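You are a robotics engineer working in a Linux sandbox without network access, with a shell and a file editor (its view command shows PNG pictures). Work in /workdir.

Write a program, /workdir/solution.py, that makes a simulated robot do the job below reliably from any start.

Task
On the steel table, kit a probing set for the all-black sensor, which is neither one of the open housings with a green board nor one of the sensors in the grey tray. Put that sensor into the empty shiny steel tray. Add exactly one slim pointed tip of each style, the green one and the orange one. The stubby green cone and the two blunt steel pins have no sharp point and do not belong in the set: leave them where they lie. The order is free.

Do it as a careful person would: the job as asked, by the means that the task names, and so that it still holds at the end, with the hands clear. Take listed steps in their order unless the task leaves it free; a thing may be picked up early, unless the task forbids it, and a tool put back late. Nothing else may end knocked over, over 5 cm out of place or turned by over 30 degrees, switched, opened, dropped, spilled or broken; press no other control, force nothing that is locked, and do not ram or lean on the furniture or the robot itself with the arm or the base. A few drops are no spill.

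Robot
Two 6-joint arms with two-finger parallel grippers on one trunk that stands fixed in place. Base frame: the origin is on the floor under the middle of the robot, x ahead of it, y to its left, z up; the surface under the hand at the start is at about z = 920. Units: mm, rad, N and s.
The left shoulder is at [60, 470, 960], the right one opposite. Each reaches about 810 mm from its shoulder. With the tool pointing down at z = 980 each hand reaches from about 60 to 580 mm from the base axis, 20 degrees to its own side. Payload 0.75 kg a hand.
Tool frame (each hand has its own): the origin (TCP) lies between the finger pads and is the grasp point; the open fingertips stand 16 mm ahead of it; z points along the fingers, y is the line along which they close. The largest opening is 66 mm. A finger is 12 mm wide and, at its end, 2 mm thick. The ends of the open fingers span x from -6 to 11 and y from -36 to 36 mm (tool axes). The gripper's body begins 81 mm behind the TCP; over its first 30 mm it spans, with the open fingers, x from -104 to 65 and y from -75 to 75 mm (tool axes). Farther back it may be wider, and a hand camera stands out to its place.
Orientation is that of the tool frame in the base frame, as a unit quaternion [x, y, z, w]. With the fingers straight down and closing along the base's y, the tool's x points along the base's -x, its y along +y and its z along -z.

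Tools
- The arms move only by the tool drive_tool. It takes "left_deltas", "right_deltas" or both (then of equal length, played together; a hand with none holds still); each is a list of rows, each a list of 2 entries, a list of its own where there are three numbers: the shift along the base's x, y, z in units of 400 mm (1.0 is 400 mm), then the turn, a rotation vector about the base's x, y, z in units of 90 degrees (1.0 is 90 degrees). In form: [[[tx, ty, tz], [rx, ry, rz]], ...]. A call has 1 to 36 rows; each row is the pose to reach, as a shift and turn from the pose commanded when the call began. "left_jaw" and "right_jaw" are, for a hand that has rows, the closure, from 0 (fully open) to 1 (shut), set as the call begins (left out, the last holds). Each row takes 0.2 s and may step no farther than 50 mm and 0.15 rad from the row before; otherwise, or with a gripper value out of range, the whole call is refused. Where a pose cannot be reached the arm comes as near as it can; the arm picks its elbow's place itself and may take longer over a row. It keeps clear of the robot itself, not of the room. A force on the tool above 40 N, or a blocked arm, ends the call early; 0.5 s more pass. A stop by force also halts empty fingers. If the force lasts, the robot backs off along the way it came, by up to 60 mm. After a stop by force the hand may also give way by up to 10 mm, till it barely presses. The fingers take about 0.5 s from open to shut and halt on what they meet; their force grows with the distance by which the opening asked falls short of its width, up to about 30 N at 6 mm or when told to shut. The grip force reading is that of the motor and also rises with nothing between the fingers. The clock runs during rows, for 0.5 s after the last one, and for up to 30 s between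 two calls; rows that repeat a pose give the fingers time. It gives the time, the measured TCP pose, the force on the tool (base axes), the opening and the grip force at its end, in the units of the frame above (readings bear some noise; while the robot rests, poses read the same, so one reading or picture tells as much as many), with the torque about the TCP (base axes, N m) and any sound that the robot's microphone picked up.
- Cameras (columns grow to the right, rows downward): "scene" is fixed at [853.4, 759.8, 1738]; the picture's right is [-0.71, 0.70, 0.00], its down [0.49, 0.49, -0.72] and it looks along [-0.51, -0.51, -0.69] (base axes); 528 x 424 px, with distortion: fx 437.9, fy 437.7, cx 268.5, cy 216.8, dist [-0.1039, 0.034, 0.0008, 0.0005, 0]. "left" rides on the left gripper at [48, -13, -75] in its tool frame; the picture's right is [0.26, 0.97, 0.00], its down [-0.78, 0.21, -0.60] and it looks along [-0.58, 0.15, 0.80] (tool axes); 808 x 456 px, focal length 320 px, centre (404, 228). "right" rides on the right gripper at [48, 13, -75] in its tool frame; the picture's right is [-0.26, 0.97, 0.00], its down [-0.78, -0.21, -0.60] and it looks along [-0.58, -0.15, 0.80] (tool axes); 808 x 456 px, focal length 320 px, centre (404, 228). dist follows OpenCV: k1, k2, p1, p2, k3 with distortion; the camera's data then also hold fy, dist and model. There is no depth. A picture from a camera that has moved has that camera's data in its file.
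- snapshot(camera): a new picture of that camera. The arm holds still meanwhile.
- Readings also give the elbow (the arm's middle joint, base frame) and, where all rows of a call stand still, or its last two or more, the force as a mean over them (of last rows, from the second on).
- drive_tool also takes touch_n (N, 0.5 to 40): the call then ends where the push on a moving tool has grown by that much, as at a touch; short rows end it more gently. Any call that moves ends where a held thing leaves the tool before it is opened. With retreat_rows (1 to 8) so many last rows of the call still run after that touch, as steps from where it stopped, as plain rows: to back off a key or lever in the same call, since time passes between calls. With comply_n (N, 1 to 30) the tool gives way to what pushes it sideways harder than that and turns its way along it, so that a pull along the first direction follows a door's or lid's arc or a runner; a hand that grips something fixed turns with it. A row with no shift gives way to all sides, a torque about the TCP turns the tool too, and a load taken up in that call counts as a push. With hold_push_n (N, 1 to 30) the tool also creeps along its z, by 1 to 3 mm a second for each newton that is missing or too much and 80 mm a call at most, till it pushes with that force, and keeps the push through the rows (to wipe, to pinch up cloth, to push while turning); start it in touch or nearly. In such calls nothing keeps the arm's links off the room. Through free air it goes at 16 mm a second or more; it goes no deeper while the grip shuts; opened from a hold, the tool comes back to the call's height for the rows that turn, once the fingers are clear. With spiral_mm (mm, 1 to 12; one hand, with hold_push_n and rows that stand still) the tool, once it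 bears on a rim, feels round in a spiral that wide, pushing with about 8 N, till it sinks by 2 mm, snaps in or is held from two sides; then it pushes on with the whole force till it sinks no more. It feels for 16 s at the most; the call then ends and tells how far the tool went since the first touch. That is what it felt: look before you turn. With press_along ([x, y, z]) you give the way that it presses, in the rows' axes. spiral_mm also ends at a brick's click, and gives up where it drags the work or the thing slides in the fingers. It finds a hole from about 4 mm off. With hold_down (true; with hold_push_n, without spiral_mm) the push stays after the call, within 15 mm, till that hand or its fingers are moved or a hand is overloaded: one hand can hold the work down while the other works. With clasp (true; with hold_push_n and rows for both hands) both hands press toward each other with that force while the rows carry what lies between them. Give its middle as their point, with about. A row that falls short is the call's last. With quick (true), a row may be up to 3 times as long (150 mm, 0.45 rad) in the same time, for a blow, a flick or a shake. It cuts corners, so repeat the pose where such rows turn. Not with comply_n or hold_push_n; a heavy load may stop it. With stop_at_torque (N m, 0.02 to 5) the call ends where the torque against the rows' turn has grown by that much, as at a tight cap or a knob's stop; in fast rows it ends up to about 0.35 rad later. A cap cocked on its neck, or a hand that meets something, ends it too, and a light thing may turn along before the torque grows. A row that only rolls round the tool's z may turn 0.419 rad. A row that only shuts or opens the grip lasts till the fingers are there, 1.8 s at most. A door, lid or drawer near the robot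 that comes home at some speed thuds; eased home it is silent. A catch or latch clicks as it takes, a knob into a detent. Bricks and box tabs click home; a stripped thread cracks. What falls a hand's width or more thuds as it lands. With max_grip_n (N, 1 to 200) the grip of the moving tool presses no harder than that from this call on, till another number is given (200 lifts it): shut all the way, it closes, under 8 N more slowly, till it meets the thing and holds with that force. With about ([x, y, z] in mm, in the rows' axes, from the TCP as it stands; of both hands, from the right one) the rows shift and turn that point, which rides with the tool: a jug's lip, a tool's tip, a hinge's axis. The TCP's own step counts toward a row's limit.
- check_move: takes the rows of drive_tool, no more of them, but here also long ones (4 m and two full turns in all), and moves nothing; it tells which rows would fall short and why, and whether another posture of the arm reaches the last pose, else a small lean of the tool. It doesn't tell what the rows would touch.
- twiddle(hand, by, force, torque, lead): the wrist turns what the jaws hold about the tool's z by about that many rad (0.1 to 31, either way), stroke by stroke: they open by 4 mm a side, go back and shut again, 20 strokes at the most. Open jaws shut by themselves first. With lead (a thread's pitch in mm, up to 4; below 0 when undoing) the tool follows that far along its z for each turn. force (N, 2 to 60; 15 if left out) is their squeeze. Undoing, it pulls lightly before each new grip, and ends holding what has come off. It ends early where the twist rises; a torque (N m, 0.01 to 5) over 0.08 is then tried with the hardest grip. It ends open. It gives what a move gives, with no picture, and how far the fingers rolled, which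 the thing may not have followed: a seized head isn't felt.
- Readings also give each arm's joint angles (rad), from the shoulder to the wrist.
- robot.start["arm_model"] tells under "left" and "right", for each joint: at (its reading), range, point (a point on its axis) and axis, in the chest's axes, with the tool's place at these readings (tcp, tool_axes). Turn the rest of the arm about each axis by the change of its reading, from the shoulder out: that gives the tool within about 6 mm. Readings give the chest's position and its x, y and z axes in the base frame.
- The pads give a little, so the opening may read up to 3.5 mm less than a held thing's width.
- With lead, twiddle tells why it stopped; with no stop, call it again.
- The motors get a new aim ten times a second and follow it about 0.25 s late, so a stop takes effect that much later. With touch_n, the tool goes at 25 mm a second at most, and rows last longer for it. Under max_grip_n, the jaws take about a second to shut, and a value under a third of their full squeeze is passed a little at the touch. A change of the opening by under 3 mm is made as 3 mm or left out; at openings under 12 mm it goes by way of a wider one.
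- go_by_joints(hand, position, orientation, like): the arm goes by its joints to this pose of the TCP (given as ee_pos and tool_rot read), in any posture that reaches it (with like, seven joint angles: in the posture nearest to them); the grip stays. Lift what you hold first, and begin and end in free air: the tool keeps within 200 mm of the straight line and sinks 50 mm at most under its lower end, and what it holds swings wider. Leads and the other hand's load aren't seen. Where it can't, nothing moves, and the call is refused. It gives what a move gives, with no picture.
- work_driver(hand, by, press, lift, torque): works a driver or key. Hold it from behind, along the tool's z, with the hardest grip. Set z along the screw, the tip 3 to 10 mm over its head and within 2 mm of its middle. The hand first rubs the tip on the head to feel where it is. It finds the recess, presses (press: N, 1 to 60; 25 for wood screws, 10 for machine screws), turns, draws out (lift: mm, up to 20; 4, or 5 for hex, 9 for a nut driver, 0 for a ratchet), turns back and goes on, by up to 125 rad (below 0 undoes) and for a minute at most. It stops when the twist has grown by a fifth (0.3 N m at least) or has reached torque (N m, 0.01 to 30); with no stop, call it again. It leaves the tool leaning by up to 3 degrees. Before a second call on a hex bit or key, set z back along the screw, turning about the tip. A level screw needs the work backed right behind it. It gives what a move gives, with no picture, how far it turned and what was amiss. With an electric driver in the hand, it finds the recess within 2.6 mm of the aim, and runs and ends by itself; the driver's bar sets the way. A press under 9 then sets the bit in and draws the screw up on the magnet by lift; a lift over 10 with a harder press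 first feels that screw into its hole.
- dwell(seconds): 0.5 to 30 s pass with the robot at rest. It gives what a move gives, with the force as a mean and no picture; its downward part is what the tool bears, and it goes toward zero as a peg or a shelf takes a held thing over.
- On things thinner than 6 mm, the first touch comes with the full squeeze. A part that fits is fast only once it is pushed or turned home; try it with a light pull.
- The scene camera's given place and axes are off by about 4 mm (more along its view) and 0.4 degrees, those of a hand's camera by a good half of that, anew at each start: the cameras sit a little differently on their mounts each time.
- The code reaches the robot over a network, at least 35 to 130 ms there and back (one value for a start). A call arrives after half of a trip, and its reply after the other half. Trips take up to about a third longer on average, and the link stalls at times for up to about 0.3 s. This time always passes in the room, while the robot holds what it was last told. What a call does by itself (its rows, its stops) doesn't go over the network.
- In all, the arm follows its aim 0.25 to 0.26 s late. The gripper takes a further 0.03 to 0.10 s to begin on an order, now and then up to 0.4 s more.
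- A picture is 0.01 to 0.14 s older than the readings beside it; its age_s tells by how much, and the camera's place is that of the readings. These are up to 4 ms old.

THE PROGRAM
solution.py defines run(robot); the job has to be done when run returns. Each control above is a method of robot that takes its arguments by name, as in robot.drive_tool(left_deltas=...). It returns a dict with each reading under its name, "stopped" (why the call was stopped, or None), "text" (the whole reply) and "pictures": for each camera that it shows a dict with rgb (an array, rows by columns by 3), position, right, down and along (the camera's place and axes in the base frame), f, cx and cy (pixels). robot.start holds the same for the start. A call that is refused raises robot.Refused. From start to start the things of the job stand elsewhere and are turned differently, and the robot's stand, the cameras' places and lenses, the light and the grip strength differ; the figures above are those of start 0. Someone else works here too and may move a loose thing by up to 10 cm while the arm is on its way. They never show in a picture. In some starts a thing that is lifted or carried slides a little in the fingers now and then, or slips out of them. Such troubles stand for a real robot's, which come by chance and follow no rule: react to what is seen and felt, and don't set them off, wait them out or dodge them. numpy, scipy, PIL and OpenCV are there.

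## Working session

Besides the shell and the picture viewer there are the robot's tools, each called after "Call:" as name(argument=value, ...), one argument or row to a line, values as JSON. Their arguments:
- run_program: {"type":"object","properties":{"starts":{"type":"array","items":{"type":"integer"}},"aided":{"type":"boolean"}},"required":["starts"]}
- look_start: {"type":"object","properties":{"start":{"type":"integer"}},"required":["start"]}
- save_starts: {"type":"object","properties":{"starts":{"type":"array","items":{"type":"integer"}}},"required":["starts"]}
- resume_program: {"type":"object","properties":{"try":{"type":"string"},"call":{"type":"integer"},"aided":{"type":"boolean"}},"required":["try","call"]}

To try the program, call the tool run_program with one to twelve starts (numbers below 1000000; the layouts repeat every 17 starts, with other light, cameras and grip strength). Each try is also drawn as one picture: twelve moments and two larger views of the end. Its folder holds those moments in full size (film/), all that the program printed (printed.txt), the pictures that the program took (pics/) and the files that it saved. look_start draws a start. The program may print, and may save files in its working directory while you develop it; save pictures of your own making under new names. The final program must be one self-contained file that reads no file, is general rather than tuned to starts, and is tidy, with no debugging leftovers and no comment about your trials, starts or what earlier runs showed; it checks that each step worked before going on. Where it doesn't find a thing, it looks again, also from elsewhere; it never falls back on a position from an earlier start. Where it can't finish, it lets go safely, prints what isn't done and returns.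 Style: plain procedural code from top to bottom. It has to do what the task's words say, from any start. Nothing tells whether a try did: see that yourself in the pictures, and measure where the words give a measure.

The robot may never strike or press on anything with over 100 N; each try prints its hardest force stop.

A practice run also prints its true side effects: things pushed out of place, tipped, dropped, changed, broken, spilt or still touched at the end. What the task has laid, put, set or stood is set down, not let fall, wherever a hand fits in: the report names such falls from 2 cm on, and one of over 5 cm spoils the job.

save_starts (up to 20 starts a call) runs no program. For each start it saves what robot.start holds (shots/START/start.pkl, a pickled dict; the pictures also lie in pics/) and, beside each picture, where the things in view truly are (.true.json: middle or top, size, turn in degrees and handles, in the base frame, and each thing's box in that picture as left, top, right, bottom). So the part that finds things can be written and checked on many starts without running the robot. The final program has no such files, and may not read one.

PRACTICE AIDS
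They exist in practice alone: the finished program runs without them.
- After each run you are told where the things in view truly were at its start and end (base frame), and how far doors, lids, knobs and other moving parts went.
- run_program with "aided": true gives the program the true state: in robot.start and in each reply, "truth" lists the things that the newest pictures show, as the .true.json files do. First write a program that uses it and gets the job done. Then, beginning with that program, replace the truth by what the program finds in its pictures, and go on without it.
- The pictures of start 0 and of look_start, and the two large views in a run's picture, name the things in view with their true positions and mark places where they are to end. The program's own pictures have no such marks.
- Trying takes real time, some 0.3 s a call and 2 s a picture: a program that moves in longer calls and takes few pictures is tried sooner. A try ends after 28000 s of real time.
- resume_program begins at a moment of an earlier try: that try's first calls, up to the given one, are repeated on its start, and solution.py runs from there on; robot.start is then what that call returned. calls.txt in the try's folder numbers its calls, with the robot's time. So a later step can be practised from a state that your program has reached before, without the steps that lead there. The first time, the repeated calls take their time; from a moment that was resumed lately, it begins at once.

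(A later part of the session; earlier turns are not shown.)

```bash
cd /workdir && cat src/e_look.py src/f_task.py src/z_debug.py build.py
```

```text
# ---------------------------------------------------------------- looking

MIDDLE = np.array([520.0, 0.0, TABLE])      # of the part of the table that the arms can reach
SIDE = 450.0                                # the work lies between the shoulders, the grey tray beyond them
LOOKS = {'tray': (160, 0.3, 0.45), 'sensor': (170, 0.1, 0.36), 'tip': (125, 0.0, 0.33)}


def scene_view(job, picture=None):
    """A view from the scene camera, with the arms masked."""
    hidden = []
    for arm in job['arms'].values():
        pose = tool(arm)
        hidden += [placed(part, pose) for part in swollen(fingers(arm['gap']), 6) + HAND_BODY]
    return make_view(picture or job['robot'].snapshot(camera='scene')['pictures']['scene'], hidden, 0.001, 0.5)


def hand_view(job, arm, hidden):
    """A view from a hand's camera, with the fingers, their load and the hidden parts masked."""
    picture = job['robot'].snapshot(camera=arm['hand'])['pictures'][arm['hand']]
    axes = ('right', 'down', 'along')
    camera = dict(pos=np.array(picture['position']), rot=np.transpose([picture[axis] for axis in axes]))
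    camera = carried(camera, arm, tool(arm))
    picture = dict(picture, position=camera['pos'], **dict(zip(axes, camera['rot'].T)))
    own = swollen(fingers(arm['gap']), 2) + (swollen(parts_of(arm['holds']), 3) if arm['holds'] else [])
    doubts = (0.035, 7) if arm['aligned'] else (0.07, 10)
    return make_view(picture, [placed(part, tool(arm)) for part in own] + hidden, *doubts)


def look_pose(arm, point, height, least_lean, ahead, swing):
    """A pose at this height from which the hand's camera sees a point, `ahead` rad beyond the fingers' way."""
    sight = np.sin(ahead) * level_unit(heading_of(arm['gaze'])) + np.cos(ahead) * UP
    for lean in np.arange(least_lean, 0.95, 0.04):
        rot = attitude(bearing_of(arm, point) + swing, lean)
        eye, ray = rot @ arm['eye'], rot @ sight
        pos = point - eye + ray * (height + eye[2] - point[2]) / ray[2]
        if stretch(arm, pos, rot) < REACH:
            break
    return dict(pos=pos, rot=rot)


def walls_between(tray, eye, point):
    """The walls of the tray that may hide a point from the eye."""
    walls = []
    for axis in (0, 1):
        for side in (-1, 1):
            beyond = side * seen_from(np.array([eye, point]), tray)[:, axis] > TRAY_HALF[axis]
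            if beyond[0] != beyond[1]:
                spans = [(-half - 2, half + 2) for half in TRAY_HALF]
                spans[axis] = side * TRAY_HALF[axis] + np.array([-2, 2])
                walls.append(placed(block(*spans, (0, TRAY_HEIGHT + 3)), tray))
    return walls


def at_rest(things, thing):
    """A thing set level on the table or on the tray's floor."""
    tray = None if thing['name'] == 'tray' else things['tray']
    inside = tray is not None and (np.abs(seen_from(thing['pos'], tray)[:2]) < TRAY_HALF).all()
    return dict(thing, pos=np.r_[thing['pos'][:2], TABLE + TRAY_FLOOR * inside + stature(thing)],
                rot=turn(uprighting(upward(thing))) @ thing['rot'])


def learn_from(arm, things, match):
    """Correct an arm's tilt and height by a resting thing that its camera has seen; returns the thing, set right."""
    before = tool(arm)
    arm['twist'] = turn(uprighting(upward(match))) @ arm['twist']
    match = carried(match, before, tool(arm))
    thing = at_rest(things, match)
    arm['shift'] = arm['shift'] + thing['pos'] - match['pos']
    return thing


def move_tray(things, tray):
    """Note where the tray is now, and with it all that lies in it."""
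    old = things['tray']
    if old is not None:
        if tray['rot'][:, 0] @ old['rot'][:, 0] < 0:
            tray = dict(tray, rot=turn(UP * np.pi) @ tray['rot'])
        for name in kitted(things):
            things[name] = carried(things[name], old, tray)
    things['tray'] = tray


def kitted(things):
    return [name for name in KIT if things['tray'] and things[name] and in_tray(things['tray'], things[name])]


def see_tray(job, arm):
    """Find the tray in the hand's camera: align the arm by it, or note that it has been moved."""
    things = job['things']
    known = things['tray']
    view = hand_view(job, arm, swollen([part for name in kitted(things) for part in parts_of(things[name])], 3))
    matches = track(view, known)
    shares = (0.12, 0.07) if arm['aligned'] else (0.4, 0.3)
    tray = best_of(view, matches, 0.53, shares[0]) or best_of(view, matches, 0.7, shares[1])
    if tray is None:
        matches += find_trays(view, known['pos'], 130)
        tray = best_of(view, matches, 0.56, 0.3)
    debug_look(job, arm, view, known, tray, matches)  # DEBUG
    if tray is None:
        return False
    tray = learn_from(arm, things, tray)
    swing = wrapped(2 * (heading_of(known['rot'][:, 0]) - heading_of(tray['rot'][:, 0]))) / 2
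    hand = tool(arm)['pos']
    shift = known['pos'] - hand - turn(UP * swing) @ (tray['pos'] - hand)
    if abs(swing) < 0.16 and np.linalg.norm(arm['shift'] + shift) < 55:
        arm['twist'], arm['shift'] = turn(UP * swing) @ arm['twist'], arm['shift'] + shift
    else:
        print('TRAY MOVED', swing, shift)  # DEBUG
        move_tray(things, tray)
    arm['aligned'] = True
    debug_arm(arm)  # DEBUG
    return True


def sensor_matches(job, view, centre, radius, tracked=()):
    """Matches of the sensor; one that has slipped from the fingers and shows no good match may have tumbled."""
    matches = find_sensors(view, centre, radius)
    if 'sensor' in job['slipped'] and best_of(view, matches + list(tracked), 0.64, 0.7) is None:
        matches += find_tumbled(view, centre, radius)
    return matches


def see_thing(job, arm, name, radius=130):
    """Find the sensor or a tip within this radius of its known place in the hand's camera."""
    things = job['things']
    known = things[name]
    view = hand_view(job, arm, walls_between(things['tray'], placed(arm['eye'], tool(arm)), known['pos']))
    if name == 'sensor':
        matches = track(view, known)
        if radius > 30:
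            matches += [match for match in sensor_matches(job, view, known['pos'], radius, matches)
                        if match['score'] > 0.56 and match['share'] > 0.6]
        thing = best_of(view, matches, 0.54, 0.35) or best_of(view, matches, 0.44, 0.6)
    else:
        matches = find_tips(view, name, known['pos'], radius + 20, known['pos'][2], known)
        thing = best_of(view, matches, 0.76, 0.5)
    debug_look(job, arm, view, known, thing, matches)  # DEBUG
    if thing is not None:
        things[name] = learn_from(arm, things, thing)
        debug_arm(arm)  # DEBUG
    return thing is not None


def look_for(job, arm, name):
    """Look at the tray or a thing with the empty hand, from up to three sides, till it is seen."""
    set_fingers(job['robot'], arm, OPENING)
    height, lean, ahead = LOOKS.get(name, LOOKS['tip'])
    point = job['things'][name]['pos'] + UP * 25 * (name in LOOKS)
    for swing, higher in ((0, 0), (0.7, 35), (-0.7, 35)):
        travel(job, arm, look_pose(arm, point, TABLE + height + higher, lean, ahead, swing))
        if see_tray(job, arm) if name == 'tray' else see_thing(job, arm, name):
            return True
    return False


def find_missing(job, view, centre, radius):
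    """Search a wide view for all that has no known place; places that misled before count for less."""
    things = job['things']
    for name in [name for name in things if things[name] is None]:
        if name == 'tray':
            matches, least = find_trays(view, centre, min(radius, 330)), (0.47, 0.5)
        elif name == 'sensor':
            matches, least = sensor_matches(job, view, centre, radius), (0.55, 0.7)
        else:
            matches, least = find_tips(view, name, centre, radius, TABLE + stature(dict(name=name))), (0.45, 0.7)
        matches = [match for match in matches if abs(match['pos'][1]) < SIDE]
        for match in matches:
            apart = [np.linalg.norm((match['pos'] - place)[:2]) for place in job['misled'][name]]
            match['credit'] = 0.7 ** np.count_nonzero(np.less(apart, 40))
        match = best_of(view, matches, *least)
        debug_look(job, None, view, None, match, matches)  # DEBUG
        if match is not None:
            things[name] = at_rest(things, dict(match, credit=1))


def search(job):
    """Search for all that has no known place: with the scene camera, then across the table with each hand's."""
    robot, things = job['robot'], job['things']
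    for arm in job['arms'].values():
        park(robot, arm)
    find_missing(job, scene_view(job), MIDDLE, 520)
    for arm in job['arms'].values():
        inward = -np.sign(arm['shoulder'][1])
        for heading in inward * np.array([0.35, 0.75, 1.1]):
            if None not in things.values():
                break
            set_fingers(robot, arm, OPENING)
            foot, outward = np.r_[arm['shoulder'][:2], TABLE], level_unit(heading)
            drive(robot, arm, dict(pos=foot + 330 * outward + 210 * UP, rot=attitude(heading)))
            find_missing(job, hand_view(job, arm, []), foot + 520 * outward, 220)
        park(robot, arm)

# ---------------------------------------------------------------- picking and placing

CARRY_LEAN = 0.7
TRIES = 7                                   # for each thing


def holding(arm):
    return arm['holds'] is not None and arm['gap'] > 3


def follow(grasp, before, now, slack):
    """The grasp, shifted with its thing; None if the thing is not about where it was."""
    if np.linalg.norm(now['pos'] - before['pos']) < slack and angle_between(before['rot'], now['rot']) < 0.25:
        return carried(grasp, before, now)
    return None


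def centre_on(job, arm, name, grasp, blind):
    """Bring the open fingers round a thing and correct by its picture there; returns whether they are well placed.

    They stop short of the table first. With `blind` they do without a picture that fails to show the thing.
    """
    robot, things = job['robot'], job['things']
    low = placed(grasp['grip']['point'], things[name])[2] < TABLE + 20
    for slack in (0, 1.5, 3):
        thing = things[name]
        if not drive(robot, arm, shifted(grasp, UP * 7 * low), 15, touching=True):
            return False
        finer = follow(grasp, thing, things[name], 9) if see_thing(job, arm, name, 15) else None
        if finer is None:
            things[name] = thing
            if not blind:
                return False
        grasp = finer or grasp
        off = seen_from(grasp['pos'] + UP * 7 * low, tool(arm))
        print('  off at grasp', off.round(1), finer is not None)  # DEBUG
        if (np.abs(off) < np.add([4, 8, 6] if low else [2.5, 7, 4], slack)).all():
            return not low or drive(robot, arm, grasp, 10, touching=True)
    return False


def close_in(job, arm, name):
    """Approach a thing in steps, looking before each; returns the grip once the open fingers are round it."""
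    robot, things = job['robot'], job['things']
    grasp, blind = None, False
    for _ in range(5):
        thing, grasp = things[name], grasp or plan_grasp(arm, things, name)
        if grasp is None:
            return None
        print('  grasp', grasp['pos'].round(), 'lean', np.degrees(np.arccos(-grasp['rot'][2, 2])).round(), 'cost', round(grasp['cost'], 1), grasp['grip']['point'], grasp['grip']['axis'])  # DEBUG
        start, hand = shifted(grasp, 5 * UP - grasp['rot'] @ grasp['grip']['stand_off']), tool(arm)
        near = np.linalg.norm(grasp['pos'] - hand['pos']) < 25 and angle_between(hand['rot'], start['rot']) < 0.3
        if not (drive(robot, arm, start, 20) if near else travel(job, arm, start)):
            return None
        set_fingers(robot, arm, grasp['grip']['width'] + SPREAD)
        if see_thing(job, arm, name):
            grasp = follow(grasp, thing, things[name], 18)
        elif confirm(job, arm, name):
            grasp = None
        else:
            return None
        if grasp is not None:
            thing = things[name]
            if centre_on(job, arm, name, grasp, blind):
                return grasp['grip']
            grasp, blind = follow(grasp, thing, things[name], 18), True
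    return None


def pick(job, arm, name):
    """Pinch a thing; returns whether the fingers have closed on it."""
    robot, grip = job['robot'], close_in(job, arm, name)
    if grip is None:
        return False
    set_fingers(robot, arm, 0)
    thing, pose = job['things'][name], tool(arm)
    print('  gripped', name, arm['gap'], seen_from(placed(grip['point'], thing), pose).round(1))  # DEBUG
    if not -6 < arm['gap'] - grip['width'] < 6:
        set_fingers(robot, arm, grip['width'] + SPREAD)
        return False
    thing = shifted(thing, -pose['rot'][:, 1] * seen_from(placed(grip['point'], thing), pose)[1])
    held = dict(thing, pos=seen_from(thing['pos'], pose), rot=pose['rot'].T @ thing['rot'])
    arm.update(holds=held, grip=grip, source=pose)
    return True


def set_down(job, arm, pose):
    """Lower the held thing till what is under it bears the arm; returns whether that was near the pose."""
    for deeper in (3, 7, 12, 17, 23):
        goal = shifted(pose, -UP * deeper)
        if not drive(job['robot'], arm, goal, 12, touching=True) or tool(arm)['pos'][2] - goal['pos'][2] > 4:
            break
    print('  set down at', (tool(arm)['pos'] - pose['pos']).round(1), deeper, arm['gap'])  # DEBUG
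    return tool(arm)['pos'][2] - pose['pos'][2] < 18


def deliver(job, arm):
    """Carry the held thing over the tray and set it down in it; returns whether it got there."""
    things, name = job['things'], arm['holds']['name']
    for attempt, swing in enumerate((0, 0.5, -0.5, 0, 0.25)):
        height = TABLE + max(TRAY_HEIGHT + 28 + hang(arm, attitude(0, CARRY_LEAN)) + 10 * attempt, 115)
        arrived = travel(job, arm, look_pose(arm, things['tray']['pos'] + UP * 25, height, CARRY_LEAN, 0.3, swing))
        if not holding(arm):
            return False
        if not arrived or not see_tray(job, arm):
            continue
        tray, place = things['tray'], plan_place(arm, things, name)
        if place is None:
            return False
        print('  place', seen_from(place['pos'], tray).round(), 'lean', np.degrees(np.arccos(-place['rot'][2, 2])).round(), 'tilt', np.degrees(np.arccos(np.clip((place['rot'] @ arm['holds']['rot'])[2, 2], -1, 1))).round(), 'cost', round(place['cost'], 1))  # DEBUG
        above = within_reach(arm, shifted(place, UP * (TRAY_HEIGHT + 26)))
        arrived = travel(job, arm, above) and (see_tray(job, arm) or attempt > 0) and things['tray'] is tray
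        if arrived and np.linalg.norm(tool(arm)['pos'] - above['pos']) > 12:
            arrived = drive(job['robot'], arm, above, 15)
        if arrived and set_down(job, arm, place):
            return True
        if not holding(arm):
            return False
    return False


def put_back(job, arm):
    """Set the held thing down where it was picked up."""
    for _ in range(3):
        travel(job, arm, shifted(arm['source'], UP * 30))
        if not holding(arm) or set_down(job, arm, arm['source']):
            break


def let_go(job, arm):
    """Note where the thing should now lie, open the fingers a little and lift the hand off."""
    robot, things, held, pose = job['robot'], job['things'], arm['holds'], tool(arm)
    print('  let go', arm['gap'], pose['pos'].round())  # DEBUG
    things[held['name']] = at_rest(things, dict(held, pos=placed(held['pos'], pose), rot=pose['rot'] @ held['rot']))
    set_fingers(robot, arm, arm['grip']['width'] + RELEASE)
    arm['holds'] = None
    rise(robot, arm, max(pose['pos'][2] + 45, TABLE + 95))


def confirm(job, arm, name):
    """Look for the tray or a thing where it is thought to be; forget that place if it is not there."""
    if look_for(job, arm, name):
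        return True
    job['misled'][name].append(job['things'][name]['pos'])
    job['things'][name] = None
    return False


def nearest_arm(job, name):
    """The arm that is nearer to a thing, with the other one parked."""
    pos = job['things'][name]['pos']
    arm, other = sorted(job['arms'].values(), key=lambda arm: np.linalg.norm(pos - arm['shoulder']))
    park(job['robot'], other)
    return arm


def undone(job):
    """What is not in the tray, or has fallen or toppled into it and is still to be set down."""
    return [name for name in KIT if name not in kitted(job['things']) or name in job['fallen']]


def kit(job, name):
    """One attempt at getting a thing into the tray."""
    arm = nearest_arm(job, name)
    if not (arm['aligned'] or confirm(job, arm, 'tray')) or not confirm(job, arm, name):
        return
    if name not in undone(job) or not pick(job, arm, name):
        return
    if debug_picked(job, arm, name): job['fallen'].add(name); job['slipped'].add(name); let_go(job, arm); confirm(job, arm, name); return  # DEBUG
    if not deliver(job, arm):
        arm['aligned'] = False
        if holding(arm):
            put_back(job, arm)
    if holding(arm) and 'up' not in arm['holds']:
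        job['fallen'].discard(name)
    else:
        print('SLIPPED' if not holding(arm) else 'TURNED', name, tool(arm)['pos'].round())  # DEBUG
        job['fallen'].add(name)
        job['slipped'].add(name)
    let_go(job, arm)
    confirm(job, arm, name)


def kit_all(job):
    """Kit the things in turn; one that gives trouble waits for the others before its last tries."""
    things, tries = job['things'], job['tries']
    while any(tries[name] < TRIES for name in undone(job)):
        name = min(undone(job), key=lambda name: (tries[name] >= TRIES, tries[name] >= 3))
        tries[name] += 1
        print('=== kit', name, tries[name])  # DEBUG
        if things['tray'] is None or things[name] is None:
            search(job)
        if things['tray'] is not None and things[name] is not None:
            kit(job, name)


def run(robot):
    things = dict.fromkeys(('tray',) + KIT)
    arms = {hand: make_arm(robot.start, hand) for hand in ('left', 'right')}
    job = dict(robot=robot, arms=arms, things=things, misled={name: [] for name in things},
               tries=dict.fromkeys(KIT, 0), fallen=set(), slipped=set())
    debug_start(job)  # DEBUG
    find_missing(job, scene_view(job, robot.start['pictures']['scene']), MIDDLE, 520)
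    kit_all(job)
    print('=== check')  # DEBUG
    for name in kitted(things)[::-1]:
        confirm(job, nearest_arm(job, name), name)
    kit_all(job)
    for arm in arms.values():
        park(robot, arm)
    missing = [name for name in KIT if name not in kitted(things)]
    debug_end(job, job['tries'])  # DEBUG
    print('Not seen in the tray: ' + ', '.join(missing) if missing else 'The sensor and both tips lie in the tray.')

# DEBUG HELPERS
DBG = dict(n=0, truth=None, log=[], clock=0, moves=[])
np.set_printoptions(suppress=True, precision=2, linewidth=200)


def print(*a):
    import builtins
    with open('log.txt', 'a') as f:
        builtins.print(*a, file=f)
    if str(a[0]).startswith(('END', 'Not seen', 'TRAY', '   UNREACH', 'SLIPPED', 'TURNED', 'TEST')):
        builtins.print(*a)
    if str(a[0]).startswith('STOP'):
        builtins.print(*a[:3], DBG['clock'])


def debug_start(job):
    DBG['truth'] = job['robot'].start.get('truth')
    import time
    DBG['t0'] = time.process_time()


TEST, TUMBLE = 'drop orange', False


def debug_picked(job, arm, name):
    rng = np.random.default_rng(int(abs(job['robot'].start['right_ee_pos'][0] * 1000 + job['robot'].start['left_ee_pos'][1] * 10 + job['robot'].start['pictures']['scene']['rgb'].sum())))
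    tray, robot = job['things']['tray'], job['robot']
    if TEST.startswith('drop') and name.startswith(TEST[5:]) and job['tries'][name] == 1 and not DBG.get('dropped'):
        DBG['dropped'] = True
        way = level_unit(heading_of(arm['pos'] - tray['pos']) + rng.uniform(-.2, .9) * (1 if arm['hand'] == 'left' else -1))
        reach = (TRAY_HALF / np.abs(way @ tray['rot'])[:2]).min()
        offset = rng.uniform(-12, 32) if name == 'sensor' else rng.uniform(-70, 30)
        spot = tray['pos'] + way * (reach + offset)
        rot = attitude(bearing_of(arm, spot) + rng.uniform(-.3, .3), rng.uniform(0.45, 0.7))
        if TUMBLE:
            spot = tray['pos'] + way * (reach + rng.choice([-85, 95, 95]))
            for _ in range(200):
                rot = attitude(bearing_of(arm, spot) + rng.uniform(-2.5, 2.5), rng.uniform(-1.2, -0.85))
                if strain(arm, spot + UP * 120, rot) < 4: break
            else:
                rot = attitude(bearing_of(arm, spot) + 2.5, -1.0)
            rise(robot, arm, TABLE + 190)
        held = placed(np.vstack(parts_of(arm['holds'])).mean(0), dict(pos=np.zeros(3), rot=rot))
        travel(job, arm, dict(pos=np.r_[(spot - held)[:2], TABLE + TRAY_HEIGHT + 28 + hang(arm, rot)], rot=rot))
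        print('TEST drop', name, 'offset', round(offset), spot.round())
        set_fingers(robot, arm, 60)
        rise(robot, arm, tool(arm)['pos'][2] + 25)
        set_fingers(robot, arm, 0)
        return True


def debug_reply(arm, reply):
    DBG['clock'] = reply['clock']
    force = np.linalg.norm(reply[arm['hand'] + '_wrist_force'])
    DBG['force'] = max(DBG.get('force', 0), force)
    if force > 24:
        print('     force', reply[arm['hand'] + '_wrist_force'], 'at', arm['pos'].round(), 'gap', arm['gap'])
    if 'sound' in reply['text'].lower() or 'thud' in reply['text'].lower():
        print('   SOUND', [l for l in reply['text'].split('\n') if 'sound' in l.lower() or 'thud' in l.lower()])


def debug_arm(arm):
    print('      twist', np.degrees(turn_between(np.eye(3), arm['twist'])).round(1), 'shift', arm['shift'].round(1))


def debug_look(job, arm, view, known, found, matches):
    import pickle
    DBG['n'] += 1
    best = sorted(matches, key=lambda m: -m['score'])[:3]
    name = (known or found or (matches[0] if matches else dict(name='?')))['name']
    text = f"  look {DBG['n']} t={DBG['clock']:.0f} {arm['hand'] if arm else 'wide'} {name}: "
    if found:
        text += f"{found['pos'].round(1)} yaw {np.degrees(heading_of(found['rot'][:, 0])):.0f} tilt {np.degrees(np.linalg.norm(uprighting(found['rot'][:, 2]))):.1f} score {found['score']:.2f} share {found['share']:.2f}"
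        if known:
            text += f" moved {(found['pos'] - known['pos']).round(1)}"
    else:
        text += 'NONE ' + ' '.join(f"{m['score']:.2f}/{m['share']:.2f}/{m.get('darker', 0):.2f}" for m in best)
    print(text)
    image = np.ascontiguousarray((view['rgb'][..., ::-1] * (0.6 + 0.4 * view['clear'][..., None])).astype(np.uint8))
    for thing, colour in ((known, (255, 200, 0)), (found or (best[0] if best else None), (0, 255, 0) if found else (0, 0, 255))):
        if thing:
            for u in project(view, edges_of(view, thing)[0]):
                cv2.circle(image, tuple(np.round(u).astype(int)), 1, colour, -1)
    cv2.putText(image, f"{DBG['n']} {name}", (8, 22), 0, 0.7, (0, 255, 255), 2)
    cv2.imwrite(f"look{DBG['n']:02d}.jpg", image)
    keep = {k: view[k] for k in ('pos', 'axes', 'focal', 'centre', 'dist', 'tilt_doubt', 'height_doubt')}
    DBG['log'].append(dict(n=DBG['n'], view=keep, png=cv2.imencode('.png', view['rgb'])[1], clear=np.packbits(view['clear'] > 0), known=known, found=found,
                           tool=arm and tool(arm), holds=arm and arm['holds'], gap=arm and arm['gap'], things=dict(job['things'])))
    pickle.dump(DBG['log'][-1], open(f"look{DBG['n']:02d}.pkl", 'wb'))


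def debug_end(job, tries):
    import time, pickle
    pickle.dump(DBG['moves'], open('moves.pkl', 'wb'))
    tray = job['things']['tray']
    print('END', list(tries.values()), 'looks', DBG['n'], 'clock', DBG['clock'], 'force', round(DBG.get('force', 0)), 'cpu', round(time.process_time() - DBG['t0']),
          [seen_from(job['things'][n]['pos'], tray)[:2].round().tolist() for n in KIT if tray and job['things'][n]])
import glob,sys
final='final' in sys.argv
out=[]
for f in sorted(glob.glob('/workdir/src/*.py')):
    if final and 'z_debug' in f: continue
    t=open(f).read()
    if final: t=''.join(l for l in t.splitlines(True) if '# DEBUG' not in l)
    out.append(t.strip('\n'))
open('/workdir/solution.py','w').write('\n\n\n'.join(out)+'\n')
```

```bash
cd /workdir && ls runs | tail -5; ls runs/016* | head -20; cat m.py; cat t29.py; cat t27.py; cat t30.py
```

```text
016_start1019
016_start1020
016_start1021
016_start1022
016_start1023
runs/016_start1018:
calls.txt
film
film.png
log.txt
look01.jpg
look01.pkl
look02.jpg
look02.pkl
look03.jpg
look03.pkl
look04.jpg
look04.pkl
look05.jpg
look05.pkl
look06.jpg
look06.pkl
look07.jpg
look07.pkl
look08.jpg
import sys,cv2,numpy as np,glob
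run=sys.argv[1];ns=[int(a) for a in sys.argv[2:]]
ims=[]
for n in ns:
    im=cv2.imread(f'runs/{run}/look{n:02d}.jpg');o=np.zeros((456,808,3),np.uint8);o[:im.shape[0],:im.shape[1]]=im
    ims.append(o)
c=2 if len(ims)<=4 else 3
while len(ims)%c: ims.append(ims[0]*0)
g=np.vstack([np.hstack(ims[i:i+c]) for i in range(0,len(ims),c)])
if c==3: g=cv2.resize(g,None,fx=.8,fy=.8,interpolation=cv2.INTER_AREA)
cv2.imwrite('z.png',g)
import sys,glob,pickle,json,re,numpy as np
import solution as S
from t27 import load
rows=[];true=[]
for run in sorted(glob.glob('runs/013_*')+glob.glob('runs/015_*')):
    s=int(run.split('start')[1])%17
    T=json.load(open(f'shots/{s}/pics/000_scene.true.json'))['things']
    cone=[x for x in T if x['name']=='tumbling cone']
    if not cone: continue
    c=np.array(cone[0]['centre'],float)
    for f in sorted(glob.glob(run+'/look*.pkl')):
        d=pickle.load(open(f,'rb'))
        if d['found'] and d['found']['name']=='green tip': true.append((d['found']['score'],d['tool'] is not None))
        v,d=load(f)
        ms=[m for m in S.find_tips(v,'green tip',c,45,928.) if m['share']>=.5]
        if ms:
            m=max(ms,key=lambda m:m['score']);rows.append((round(m['score'],2),round(m['share'],2),round(np.linalg.norm(v['pos']-c)),f[5:]))
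rows.sort(reverse=True)
print(len(rows));[print(r) for r in rows[:8]]
print('near',[r for r in rows if r[2]<280][:6])
t=np.array(true);print('true hand',np.sort(t[t[:,1]>0,0])[:8].round(2),'true scene',np.sort(t[t[:,1]==0,0])[:8].round(2))
# re-score saved sensor looks: tracked / upright / tumbled
import sys,glob,pickle,numpy as np,os
os.environ['OMP_NUM_THREADS']='1'
import cv2; cv2.setNumThreads(1)
import solution as S
from multiprocessing import Pool
def load(f):
    d=pickle.load(open(f,'rb'));k=d['view'];rgb=cv2.imdecode(d['png'],1)
    pic=dict(rgb=rgb,position=k['pos'],right=k['axes'][0],down=k['axes'][1],along=k['axes'][2],f=k['focal'][0],fy=k['focal'][1],cx=k['centre'][0]+.5,cy=k['centre'][1]+.5,dist=k['dist'])
    clear=np.unpackbits(d['clear'])[:rgb.shape[0]*rgb.shape[1]].reshape(rgb.shape[:2])
    v=S.make_view(pic,[],k['tilt_doubt'],k['height_doubt'])
    hidden=[S.placed(p,d['tool']) for p in S.swollen(S.fingers(d['gap']),2)] if d['tool'] else []
    v=S.make_view(pic,hidden,k['tilt_doubt'],k['height_doubt']);v['clear']=clear.astype(np.float32)
    return v,d
def show(v,ms,share):
    m=S.best_of(v,ms,0.2,share)
    return '   -                  ' if m is None else f"{m['score']:.2f}/{m['share']:.2f} t{np.degrees(np.arccos(m['rot'][2,2])):3.0f} d{m['darker']:.1f} "
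def one(f):
    v,d=load(f);k=d['known']
    if k is None or k['name']!='sensor': return None
    fo=d['found']
    out=f"{f[5:-4]} was "+(f"{fo['score']:.2f}" if fo else '  - ')+' track '+show(v,S.track(v,k),.35)+' up '+show(v,S.find_sensors(v,k['pos'],130),.6)
    if 'tumb' in sys.argv: out+=' tumb '+show(v,S.find_tumbled(v,k['pos'],130),.6)
    return out
if __name__=='__main__':
    fs=sorted(f for g in sys.argv[1:] if g!='tumb' for f in glob.glob(g))
    for o in Pool(os.cpu_count()).imap(one,fs):
        if o: print(o,flush=True)
import re,sys,numpy as np,glob
# truth typed from the run replies: sensor x,y ; tray x,y,yaw
T={'013':{31:(359,-104,390,-120,6),32:(507,63,459,52,0),33:(348,40,366,11,99),34:(384,4,357,0,166),35:(291,-14,326,-12,-9),36:(480,-34,449,-36,-168),37:(303,-68,343,-57,7),38:(416,58,381,69,-12),39:(418,139,412,110,-67),40:(459,-63,424,-67,-168),41:(432,-77,396,-87,0),42:(428,60,401,42,-109)},
'015':{1010:(411,-61,396,-84,0),1011:(421,57,400,41,-109),1012:(470,-24,489,-71,87),1013:(370,19,371,-14,-68),1014:(470,49,423,38,162),1015:(499,33,446,32,-28),1016:(434,109,384,106,-170),1017:(363,-131,389,-125,6)},
'016':{1018:(502,57,463,48,0),1019:(336,6,354,-13,112),1020:(377,14,350,6,165),1021:(294,-22,335,-6,-7),1022:(486,-26,453,-49,-171),1023:(295,-35,341,-26,10)}}
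for r in T:
  for s,(x,y,tx,ty,a) in T[r].items():
    L=open(f'runs/{r}_start{s}/log.txt').read();L=L[L.rindex('gripped sensor'):];L=L[:L.index('let go')]
    p=np.array(re.findall(r'place \[(.*?)\]',L)[-1].split(),float)[:2]
    a=np.radians(a);q=np.array([[np.cos(a),np.sin(a)],[-np.sin(a),np.cos(a)]])@[x-tx,y-ty]
    e=min((q-p,-q-p),key=np.linalg.norm)
    looks=[]
    for l in L.split('\n'):
        if 'look' in l:
            m=re.search(r'score (\S+) share (\S+) moved \[(.*)\]',l)
            looks.append(f"{m[1]}/{m[2]}/{np.linalg.norm(np.array(m[3].split(),float)[:2]):2.0f}" if m else 'NONE '+l.split('NONE')[1].split()[0][:9])
    print(r,s,'err',round(np.linalg.norm(e)),'dz',re.findall(r'set down at \[(.*?)\]',L)[-1].split()[-1],looks)
```

```bash
cd /workdir && for s in 1019 1022; do echo == $s; grep -v "move \|twist" runs/016_start$s/log.txt | cut -c1-170 | sed -n 14,90p; done
```

```text
== 1019
  place [-45.  27.  22.] lean 2.0 tilt 0.0 cost 0.1
     force [-15.8, -24.6, -11.2] at [ 346.  -34. 1024.] gap 13.8
  look 10 t=32 right tray: [364.7   7.1 913.1] yaw 101 tilt 1.2 score 0.71 share 0.21 moved [-4.4 -1.1 -6.9]
  set down at [1.2 1.5 3. ] 3 13.8
  let go 13.8 [351. -39. 945.]
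     force [-15.6, -24.5, -10.5] at [ 343.  -36. 1013.] gap 26.7
     force [15.3, 23.1, 9.5] at [ 326.  -52. 1041.] gap 65.7
  look 11 t=44 right green tip: [353.5 -38.6 926.6] yaw 31 tilt 0.6 score 0.95 share 1.00 moved [ 5.3  2.7 -5.4]
=== kit orange tip 1
     force [-21.5, -12.6, -10.5] at [ 482. -197. 1038.] gap 65.7
  look 12 t=47 right orange tip: [ 523.3 -181.3  933.4] yaw 91 tilt 0.7 score 1.00 share 1.00 moved [8.7 8.3 5.4]
  grasp [ 522. -180.  936.] lean 6.0 cost 0.5 [0. 0. 0.] 0
     force [22.4, 13.2, 5.6] at [ 513. -182.  982.] gap 65.7
     force [21.2, 12.9, 4.0] at [ 513. -182.  982.] gap 39.7
  look 13 t=54 right orange tip: [ 518.3 -183.6  930.1] yaw 90 tilt 0.3 score 1.01 share 1.00 moved [-4.  -1.6  2.1]
  look 14 t=56 right orange tip: [ 517.3 -182.9  927.6] yaw 90 tilt 0.0 score 0.98 share 1.00 moved [-0.9  0.9 -0.4]
  off at grasp [-0.7  0.3 -1.1] True
     force [24.6, 12.5, 2.6] at [ 509. -177.  938.] gap 39.7
     force [23.1, 14.6, 4.1] at [ 509. -177.  938.] gap 13.8
  gripped orange tip 13.8 [4.2 0.6 9.7]
     force [-24.7, -14.7, -11.3] at [ 509. -178. 1018.] gap 13.8
TEST drop orange tip offset -37 [439. -59. 920.]
  let go 0.0 [ 432.  -67. 1047.]
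  look 15 t=79 right orange tip: NONE 0.65/1.00/0.00 0.45/1.00/0.00 0.38/1.00/0.00
     force [20.1, 17.9, 11.4] at [ 414. -123. 1077.] gap 66.0
  look 16 t=82 right orange tip: NONE 0.43/1.00/0.00 0.42/0.88/0.00 0.41/0.83/0.00
  look 17 t=88 right orange tip: NONE 
=== kit orange tip 2
  look 18 t=92 wide orange tip: [450.5 -51.  928. ] yaw -42 tilt 0.0 score 0.45 share 1.00
     force [-15.0, -18.4, -9.6] at [ 411.  -75. 1045.] gap 66.0
  look 19 t=96 right orange tip: NONE 0.75/1.00/0.00 0.74/1.00/0.00 0.74/1.00/0.00
  look 20 t=100 right orange tip: [455.7 -27.9 919.5] yaw 125 tilt 2.0 score 0.79 share 1.00 moved [  5.2  23.1 -12.5]
  grasp [456. -23. 941.] lean 24.0 cost 9.7 [0. 0. 0.] 0
     force [-20.7, -18.6, -8.1] at [ 450.  -38. 1008.] gap 66.0
  look 21 t=105 right orange tip: NONE 0.58/0.93/0.00 0.36/1.00/0.00 0.36/1.00/0.00
  look 22 t=112 right orange tip: [457.2 -36.6 941.6] yaw 125 tilt 1.2 score 0.86 share 1.00 moved [  1.3 -14.2   9.6]
  grasp [458. -44. 938.] lean 24.0 cost 9.8 [0. 0. 0.] 0
     force [-22.3, -17.2, -9.9] at [ 449.  -57. 1016.] gap 66.0
     force [-24.1, -16.9, -9.5] at [ 456.  -58. 1013.] gap 66.0
  look 23 t=123 right orange tip: [455.9 -40.9 931.3] yaw 125 tilt 0.1 score 1.01 share 0.82 moved [ 0.  -2.5 -0.7]
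  look 24 t=125 right orange tip: [455.7 -41.  933.1] yaw 125 tilt 0.1 score 1.00 share 0.90 moved [-0.2 -0.1  1.1]
  off at grasp [-3.  -1.1  2.3] True
     force [14.2, 14.1, 16.9] at [448. -39. 946.] gap 39.7
  gripped orange tip 18.1 [-1.  -1.  10.3]
  look 25 t=143 right tray: NONE 0.16/0.46/0.00 0.16/0.46/0.00 0.15/0.45/0.00
  look 26 t=147 right tray: NONE 0.21/0.47/0.00 0.21/0.47/0.00 0.21/0.46/0.00
  look 27 t=154 right tray: NONE 0.17/0.53/0.00 0.16/0.53/0.00 0.16/0.58/0.00
  look 28 t=158 right tray: NONE 0.18/0.53/0.00 0.17/0.57/0.00 0.17/0.54/0.00
  look 29 t=161 right tray: NONE 0.17/0.51/0.00 0.17/0.61/0.00 0.17/0.49/0.00
     force [-17.9, -13.9, -10.0] at [ 412.  -66. 1045.] gap 18.0
     force [-23.4, -18.4, -12.0] at [ 450.  -41. 1036.] gap 18.0
     force [-22.8, -18.1, -7.6] at [448. -43. 965.] gap 18.0
     force [16.1, 11.5, 17.0] at [451. -39. 945.] gap 17.9
  set down at [1.9 1.9 3.3] 3 17.9
  let go 17.9 [460. -42. 945.]
  look 30 t=186 right orange tip: NONE 0.46/1.00/0.00 0.46/1.00/0.00 0.45/1.00/0.00
  look 31 t=189 right orange tip: NONE 0.40/1.00/0.00 0.40/1.00/0.00 0.40/1.00/0.00
     force [12.0, 22.2, 8.7] at [ 349.  -39. 1079.] gap 65.9
  look 32 t=195 right orange tip: NONE 0.25/1.00/0.00 0.25/1.00/0.00 0.21/1.00/0.00
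=== kit orange tip 3
  look 33 t=200 wide orange tip: [454.1 -56.3 928. ] yaw 103 tilt 0.0 score 0.77 share 1.00
  look 34 t=204 right tray: [361.2  -7.2 920.4] yaw 111 tilt 3.7 score 0.60 share 0.69 moved [ -7.9 -15.4   0.4]
TRAY MOVED -0.19283033723240273 [ 0.8  19.76  0.  ]
     force [-15.2, -17.3, -9.8] at [ 411.  -74. 1046.] gap 65.9
  look 35 t=206 right orange tip: NONE 0.45/1.00/0.00 0.45/1.00/0.00 0.45/1.00/0.00
  look 36 t=210 right orange tip: NONE 0.46/1.00/0.00 0.46/1.00/0.00 0.46/1.00/0.00
  look 37 t=216 right orange tip: NONE 0.12/1.00/0.00 0.11/1.00/0.00 0.07/1.00/0.00
=== kit sensor 1
  look 38 t=224 left tray: [363.1 -20.6 919.9] yaw 111 tilt 3.1 score 0.63 share 0.72 moved [  8.  -21.8  -0.1]
     force [-20.6, 7.6, -9.7] at [ 558.  280. 1085.] gap 66.0
  look 39 t=228 left sensor: [647.3 313.7 918.6] yaw -125 tilt 1.1 score 0.76 share 1.00 moved [-1.6 28.  -1.4]
  grasp [646. 311. 987.] lean 33.0 cost 0.0 [ 0  0 59] 2
  look 40 t=233 left sensor: [647.5 305.4 921.3] yaw -127 tilt 0.9 score 0.72 share 0.90 moved [-0.4 -5.2  1.3]
  look 41 t=236 left sensor: [645.3 306.4 922.9] yaw -126 tilt 0.4 score 0.70 share 0.50 moved [-2.5  2.8  2.9]
  off at grasp [-0.7 -0.4 -5.1] True
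     force [24.6, -7.0, 2.6] at [641. 283. 988.] gap 43.0
  look 42 t=238 left sensor: [644.4 306.  920.7] yaw -126 tilt 0.2 score 0.72 share 0.52 moved [-0.6 -0.3  0.7]
== 1022
  place [-45. -27.  20.] lean 1.0 tilt 0.0 cost 0.2
     force [-18.1, -19.5, -9.4] at [ 419.  -72. 1015.] gap 13.7
  look 10 t=32 right tray: [448.1 -35.6 917.6] yaw 12 tilt 0.9 score 0.75 share 0.32 moved [-8.1  7.  -2.4]
     force [10.0, 9.4, 20.2] at [410. -66. 942.] gap 13.7
  set down at [-0.5  0.3  4. ] 3 13.7
  let go 13.7 [417. -78. 944.]
     force [-17.2, -19.3, -9.5] at [ 407.  -65. 1014.] gap 26.6
  look 11 t=43 right green tip: [414.4 -84.2 932.8] yaw 88 tilt 0.2 score 1.02 share 1.00 moved [-2.4 -2.7  0.8]
=== kit orange tip 1
  look 12 t=46 right orange tip: [ 517.3 -243.8  932.2] yaw 90 tilt 0.4 score 0.99 share 1.00 moved [ 6.5 -6.8  4.2]
  grasp [ 516. -241.  936.] lean 1.0 cost 0.4 [0. 0. 0.] 0
  look 13 t=52 right orange tip: [ 514.6 -241.5  927.9] yaw 89 tilt 0.0 score 1.02 share 1.00 moved [-1.9  2.7 -0.1]
  look 14 t=55 right orange tip: [ 515.4 -240.   927.2] yaw 89 tilt 0.1 score 0.98 share 1.00 moved [ 0.8  1.5 -0.8]
  off at grasp [-1.3  0.   1.1] True
  gripped orange tip 13.7 [ 3.2 -1.2  7.4]
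     force [-21.2, -10.3, -9.9] at [ 508. -224. 1019.] gap 13.7
TEST drop orange tip offset -10 [ 476. -119.  920.]
  let go 0.0 [ 467. -123. 1052.]
     force [-18.1, -15.2, -10.3] at [ 443. -123. 1046.] gap 66.1
  look 15 t=78 right orange tip: [517.6 -89.7 931.5] yaw 30 tilt 0.1 score 1.02 share 1.00 moved [48.1 32.  -0.5]
=== kit orange tip 2
  look 16 t=80 right orange tip: [519.1 -90.4 932.3] yaw 30 tilt 0.1 score 1.02 share 1.00 moved [ 1.4 -0.7  0.3]
  grasp [519. -89. 940.] lean 24.0 cost 19.9 [0. 0. 0.] 0
  look 17 t=87 right orange tip: [519.5 -92.2 930.1] yaw 32 tilt 0.4 score 1.00 share 1.00 moved [ 0.5 -1.7 -1.9]
  look 18 t=89 right orange tip: [523.7 -94.7 931.7] yaw 32 tilt 0.1 score 0.97 share 1.00 moved [ 3.8 -2.6 -0.3]
  off at grasp [-3.  -4.8  3.7] True
  gripped orange tip 13.7 [ 2.3 -1.5  9.2]
  look 19 t=98 right tray: [468.4 -71.2 921.1] yaw 8 tilt 0.7 score 0.67 share 0.47 moved [ 12.2 -28.5   1.1]
  place [ 9. 27. 21.] lean 24.0 tilt 0.0 cost 18.5
     force [-14.6, -19.4, -7.8] at [ 462.  -26. 1017.] gap 13.7
  look 20 t=102 right tray: [453.4 -44.7 921.8] yaw 13 tilt 1.4 score 0.84 share 0.29 moved [-2.9 -2.1  1.8]
  set down at [1.1 1.4 1. ] 3 13.7
  let go 13.7 [461. -13. 942.]
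     force [17.1, 18.8, 5.1] at [ 426.  -59. 1046.] gap 65.5
  look 21 t=111 right orange tip: [459.9  -6.4 934.8] yaw 54 tilt 0.5 score 1.00 share 1.00 moved [-2.9  6.   2.8]
=== kit sensor 1
     force [-17.0, -19.5, -11.5] at [ 425.  -61. 1073.] gap 65.5
  look 22 t=122 left tray: [445.1 -50.2 920.9] yaw 8 tilt 3.8 score 0.73 share 0.68 moved [-11.1  -7.6   0.9]
  look 23 t=125 left sensor: [670.3 250.6 919. ] yaw -38 tilt 1.8 score 0.73 share 1.00 moved [ 7.2 12.5 -1. ]
  grasp [666. 256. 987.] lean 38.0 cost 0.2 [ 0  0 59] 2
  look 24 t=130 left sensor: [669.5 258.5 919.9] yaw -37 tilt 1.3 score 0.72 share 1.00 moved [ 1.2  2.9 -0.1]
     force [-22.9, 7.2, -5.2] at [667. 261. 987.] gap 43.1
  look 25 t=133 left sensor: [665.3 256.3 920.3] yaw -37 tilt 0.6 score 0.71 share 0.51 moved [-1.7 -2.3  0.3]
  off at grasp [-0.7 -5.1 -0.6] True
  gripped sensor 17.6 [ 2.1 -4.7  7.5]
  look 26 t=140 left tray: [461.  -36.7 916.4] yaw 12 tilt 0.6 score 0.66 share 0.17 moved [ 4.8  6.  -3.6]
  place [27. -9. 74.] lean 41.0 tilt 5.0 cost 4.4
  look 27 t=144 left tray: NONE 0.25/0.28/0.00 0.24/0.27/0.00 0.17/0.20/0.00
  look 28 t=149 left tray: [444.3 -25.  916.1] yaw 11 tilt 0.4 score 0.55 share 0.14 moved [-11.9  17.6  -3.9]
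  place [36. -9. 70.] lean 37.0 tilt 0.0 cost 1.5
     force [-18.3, 17.2, -9.0] at [ 489.  -26. 1060.] gap 17.6
  look 29 t=154 left tray: NONE 0.24/0.32/0.00 0.00/0.00/0.00 0.00/0.00/0.00
  set down at [ 0.8 -0.3 17.1] 3 17.9
  let go 17.9 [ 494.  -45. 1007.]
     force [17.2, -18.0, 6.9] at [ 412.   47. 1083.] gap 65.8
  look 30 t=164 left sensor: [491.9 -41.8 934.6] yaw -75 tilt 2.1 score 0.52 share 1.00 moved [-4.8  7.8 10.6]
=== check
     force [-15.5, -15.1, -11.1] at [ 427. -100. 1094.] gap 65.5
  look 31 t=173 right sensor: [485.7  -3.9 916.2] yaw -84 tilt 0.8 score 0.49 share 1.00 moved [-6.7 32.3 -7.8]
  look 32 t=175 right orange tip: NONE 
  look 33 t=179 right orange tip: NONE 
  look 34 t=185 right orange tip: NONE 0.72/1.00/0.00 0.71/1.00/0.00 0.66/1.00/0.00
  look 35 t=188 right green tip: [413.3 -69.9 930.8] yaw 89 tilt 0.1 score 0.98 share 1.00 moved [-1.  14.6 -1.2]
=== kit orange tip 3
     force [-16.9, -17.8, -12.4] at [ 398. -107. 1066.] gap 65.5
  look 36 t=194 wide orange tip: NONE 0.36/1.00/0.00 0.26/1.00/0.00 0.23/1.00/0.00
  look 37 t=196 wide ?: NONE 
  look 38 t=199 wide orange tip: [472.8 -48.9 898.7] yaw 20 tilt 3.5 score 0.61 share 1.00
  look 39 t=206 right orange tip: NONE 
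  look 40 t=209 right orange tip: NONE 
  look 41 t=216 right orange tip: NONE 0.51/0.85/0.00 0.51/0.86/0.00 0.44/1.00/0.00
=== kit orange tip 4
  look 42 t=220 wide orange tip: NONE 0.35/1.00/0.00 0.27/1.00/0.00 0.22/1.00/0.00
  look 43 t=222 wide ?: NONE 
  look 44 t=225 wide orange tip: [469.5 -44.2 902.8] yaw 21 tilt 3.0 score 0.63 share 1.00
  look 45 t=232 right orange tip: NONE 
  look 46 t=235 right orange tip: NONE 
```

```bash
cd /workdir && python t30.py; python m.py 016_start1022 26 27 28 29
```

```text
013 31 err 7 dz 7. ['0.77/0.27/ 7', '0.75/0.24/ 2']
013 32 err 8 dz 1.7 ['0.60/0.18/10', 'NONE 0.20/0.33', 'NONE 0.68/0.09', 'NONE 0.70/0.09', '0.83/0.07/ 1', 'NONE 0.19/0.33']
013 33 err 7 dz -1.3 ['0.68/0.29/ 4', '0.79/0.26/ 1']
013 34 err 2 dz 1.4 ['0.67/0.27/10', '0.77/0.10/ 2']
013 35 err 2 dz -0.3 ['0.67/0.33/10', '0.84/0.21/ 3']
013 36 err 6 dz 7.2 ['0.66/0.24/10', 'NONE 0.28/0.28', '0.70/0.13/ 7', 'NONE 0.22/0.31']
013 37 err 8 dz 4.9 ['0.80/0.33/ 5', '0.86/0.23/ 0']
013 38 err 10 dz -4. ['0.74/0.20/ 9', 'NONE 0.26/0.12', '0.77/0.16/ 9', 'NONE 0.30/0.12']
013 39 err 12 dz -1.2 ['0.73/0.30/ 3', 'NONE 0.52/0.13', '0.67/0.41/ 3', 'NONE 0.52/0.12']
013 40 err 3 dz 8.8 ['0.56/0.22/ 6', 'NONE 0.21/0.32', '0.55/0.19/ 7', 'NONE 0.16/0.15']
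013 41 err 12 dz -2.2 ['0.61/0.30/24', 'NONE 0.21/0.30', '0.71/0.18/ 5', 'NONE 0.18/0.38']
013 42 err 2 dz 2. ['0.72/0.30/ 8', '0.80/0.22/ 2']
015 1010 err 18 dz -3.1 ['NONE 0.53/0.24', '0.71/0.34/27', 'NONE 0.66/0.08']
015 1011 err 8 dz 2.6 ['0.70/0.30/ 7', '0.82/0.19/ 4']
015 1012 err 6 dz 2.4 ['NONE 0.53/0.13', '0.77/0.18/14', '0.64/0.30/11']
015 1013 err 6 dz 1.8 ['0.76/0.11/ 2', '0.83/0.16/ 5']
015 1014 err 9 dz -0.8 ['0.64/0.13/ 7', 'NONE 0.14/0.36', 'NONE 0.12/0.37', 'NONE 0.53/0.07', 'NONE 0.38/0.44', 'NONE 0.11/0.38']
015 1015 err 13 dz 1.2 ['0.80/0.17/ 5', 'NONE 0.28/0.21', '0.75/0.18/ 8', 'NONE 0.18/0.09']
015 1016 err 7 dz 2.3 ['0.65/0.26/ 4', '0.79/0.18/ 3']
015 1017 err 10 dz 0.6 ['0.68/0.17/ 7', '0.81/0.17/ 1']
016 1018 err 9 dz 3.4 ['0.66/0.24/ 4', 'NONE 0.55/0.07', '0.71/0.13/ 5', 'NONE 0.25/0.09']
016 1019 err 12 dz 8.9 ['0.69/0.23/10', '0.72/0.19/ 3']
016 1020 err 6 dz 1.2 ['0.66/0.27/12', '0.80/0.12/ 1']
016 1021 err 4 dz -3.5 ['0.68/0.32/15', '0.82/0.22/ 4']
016 1022 err 27 dz 17.1 ['0.66/0.17/ 8', 'NONE 0.25/0.28', '0.55/0.14/21', 'NONE 0.24/0.32']
016 1023 err 2 dz 5.9 ['0.75/0.35/22', '0.80/0.28/ 7']
```

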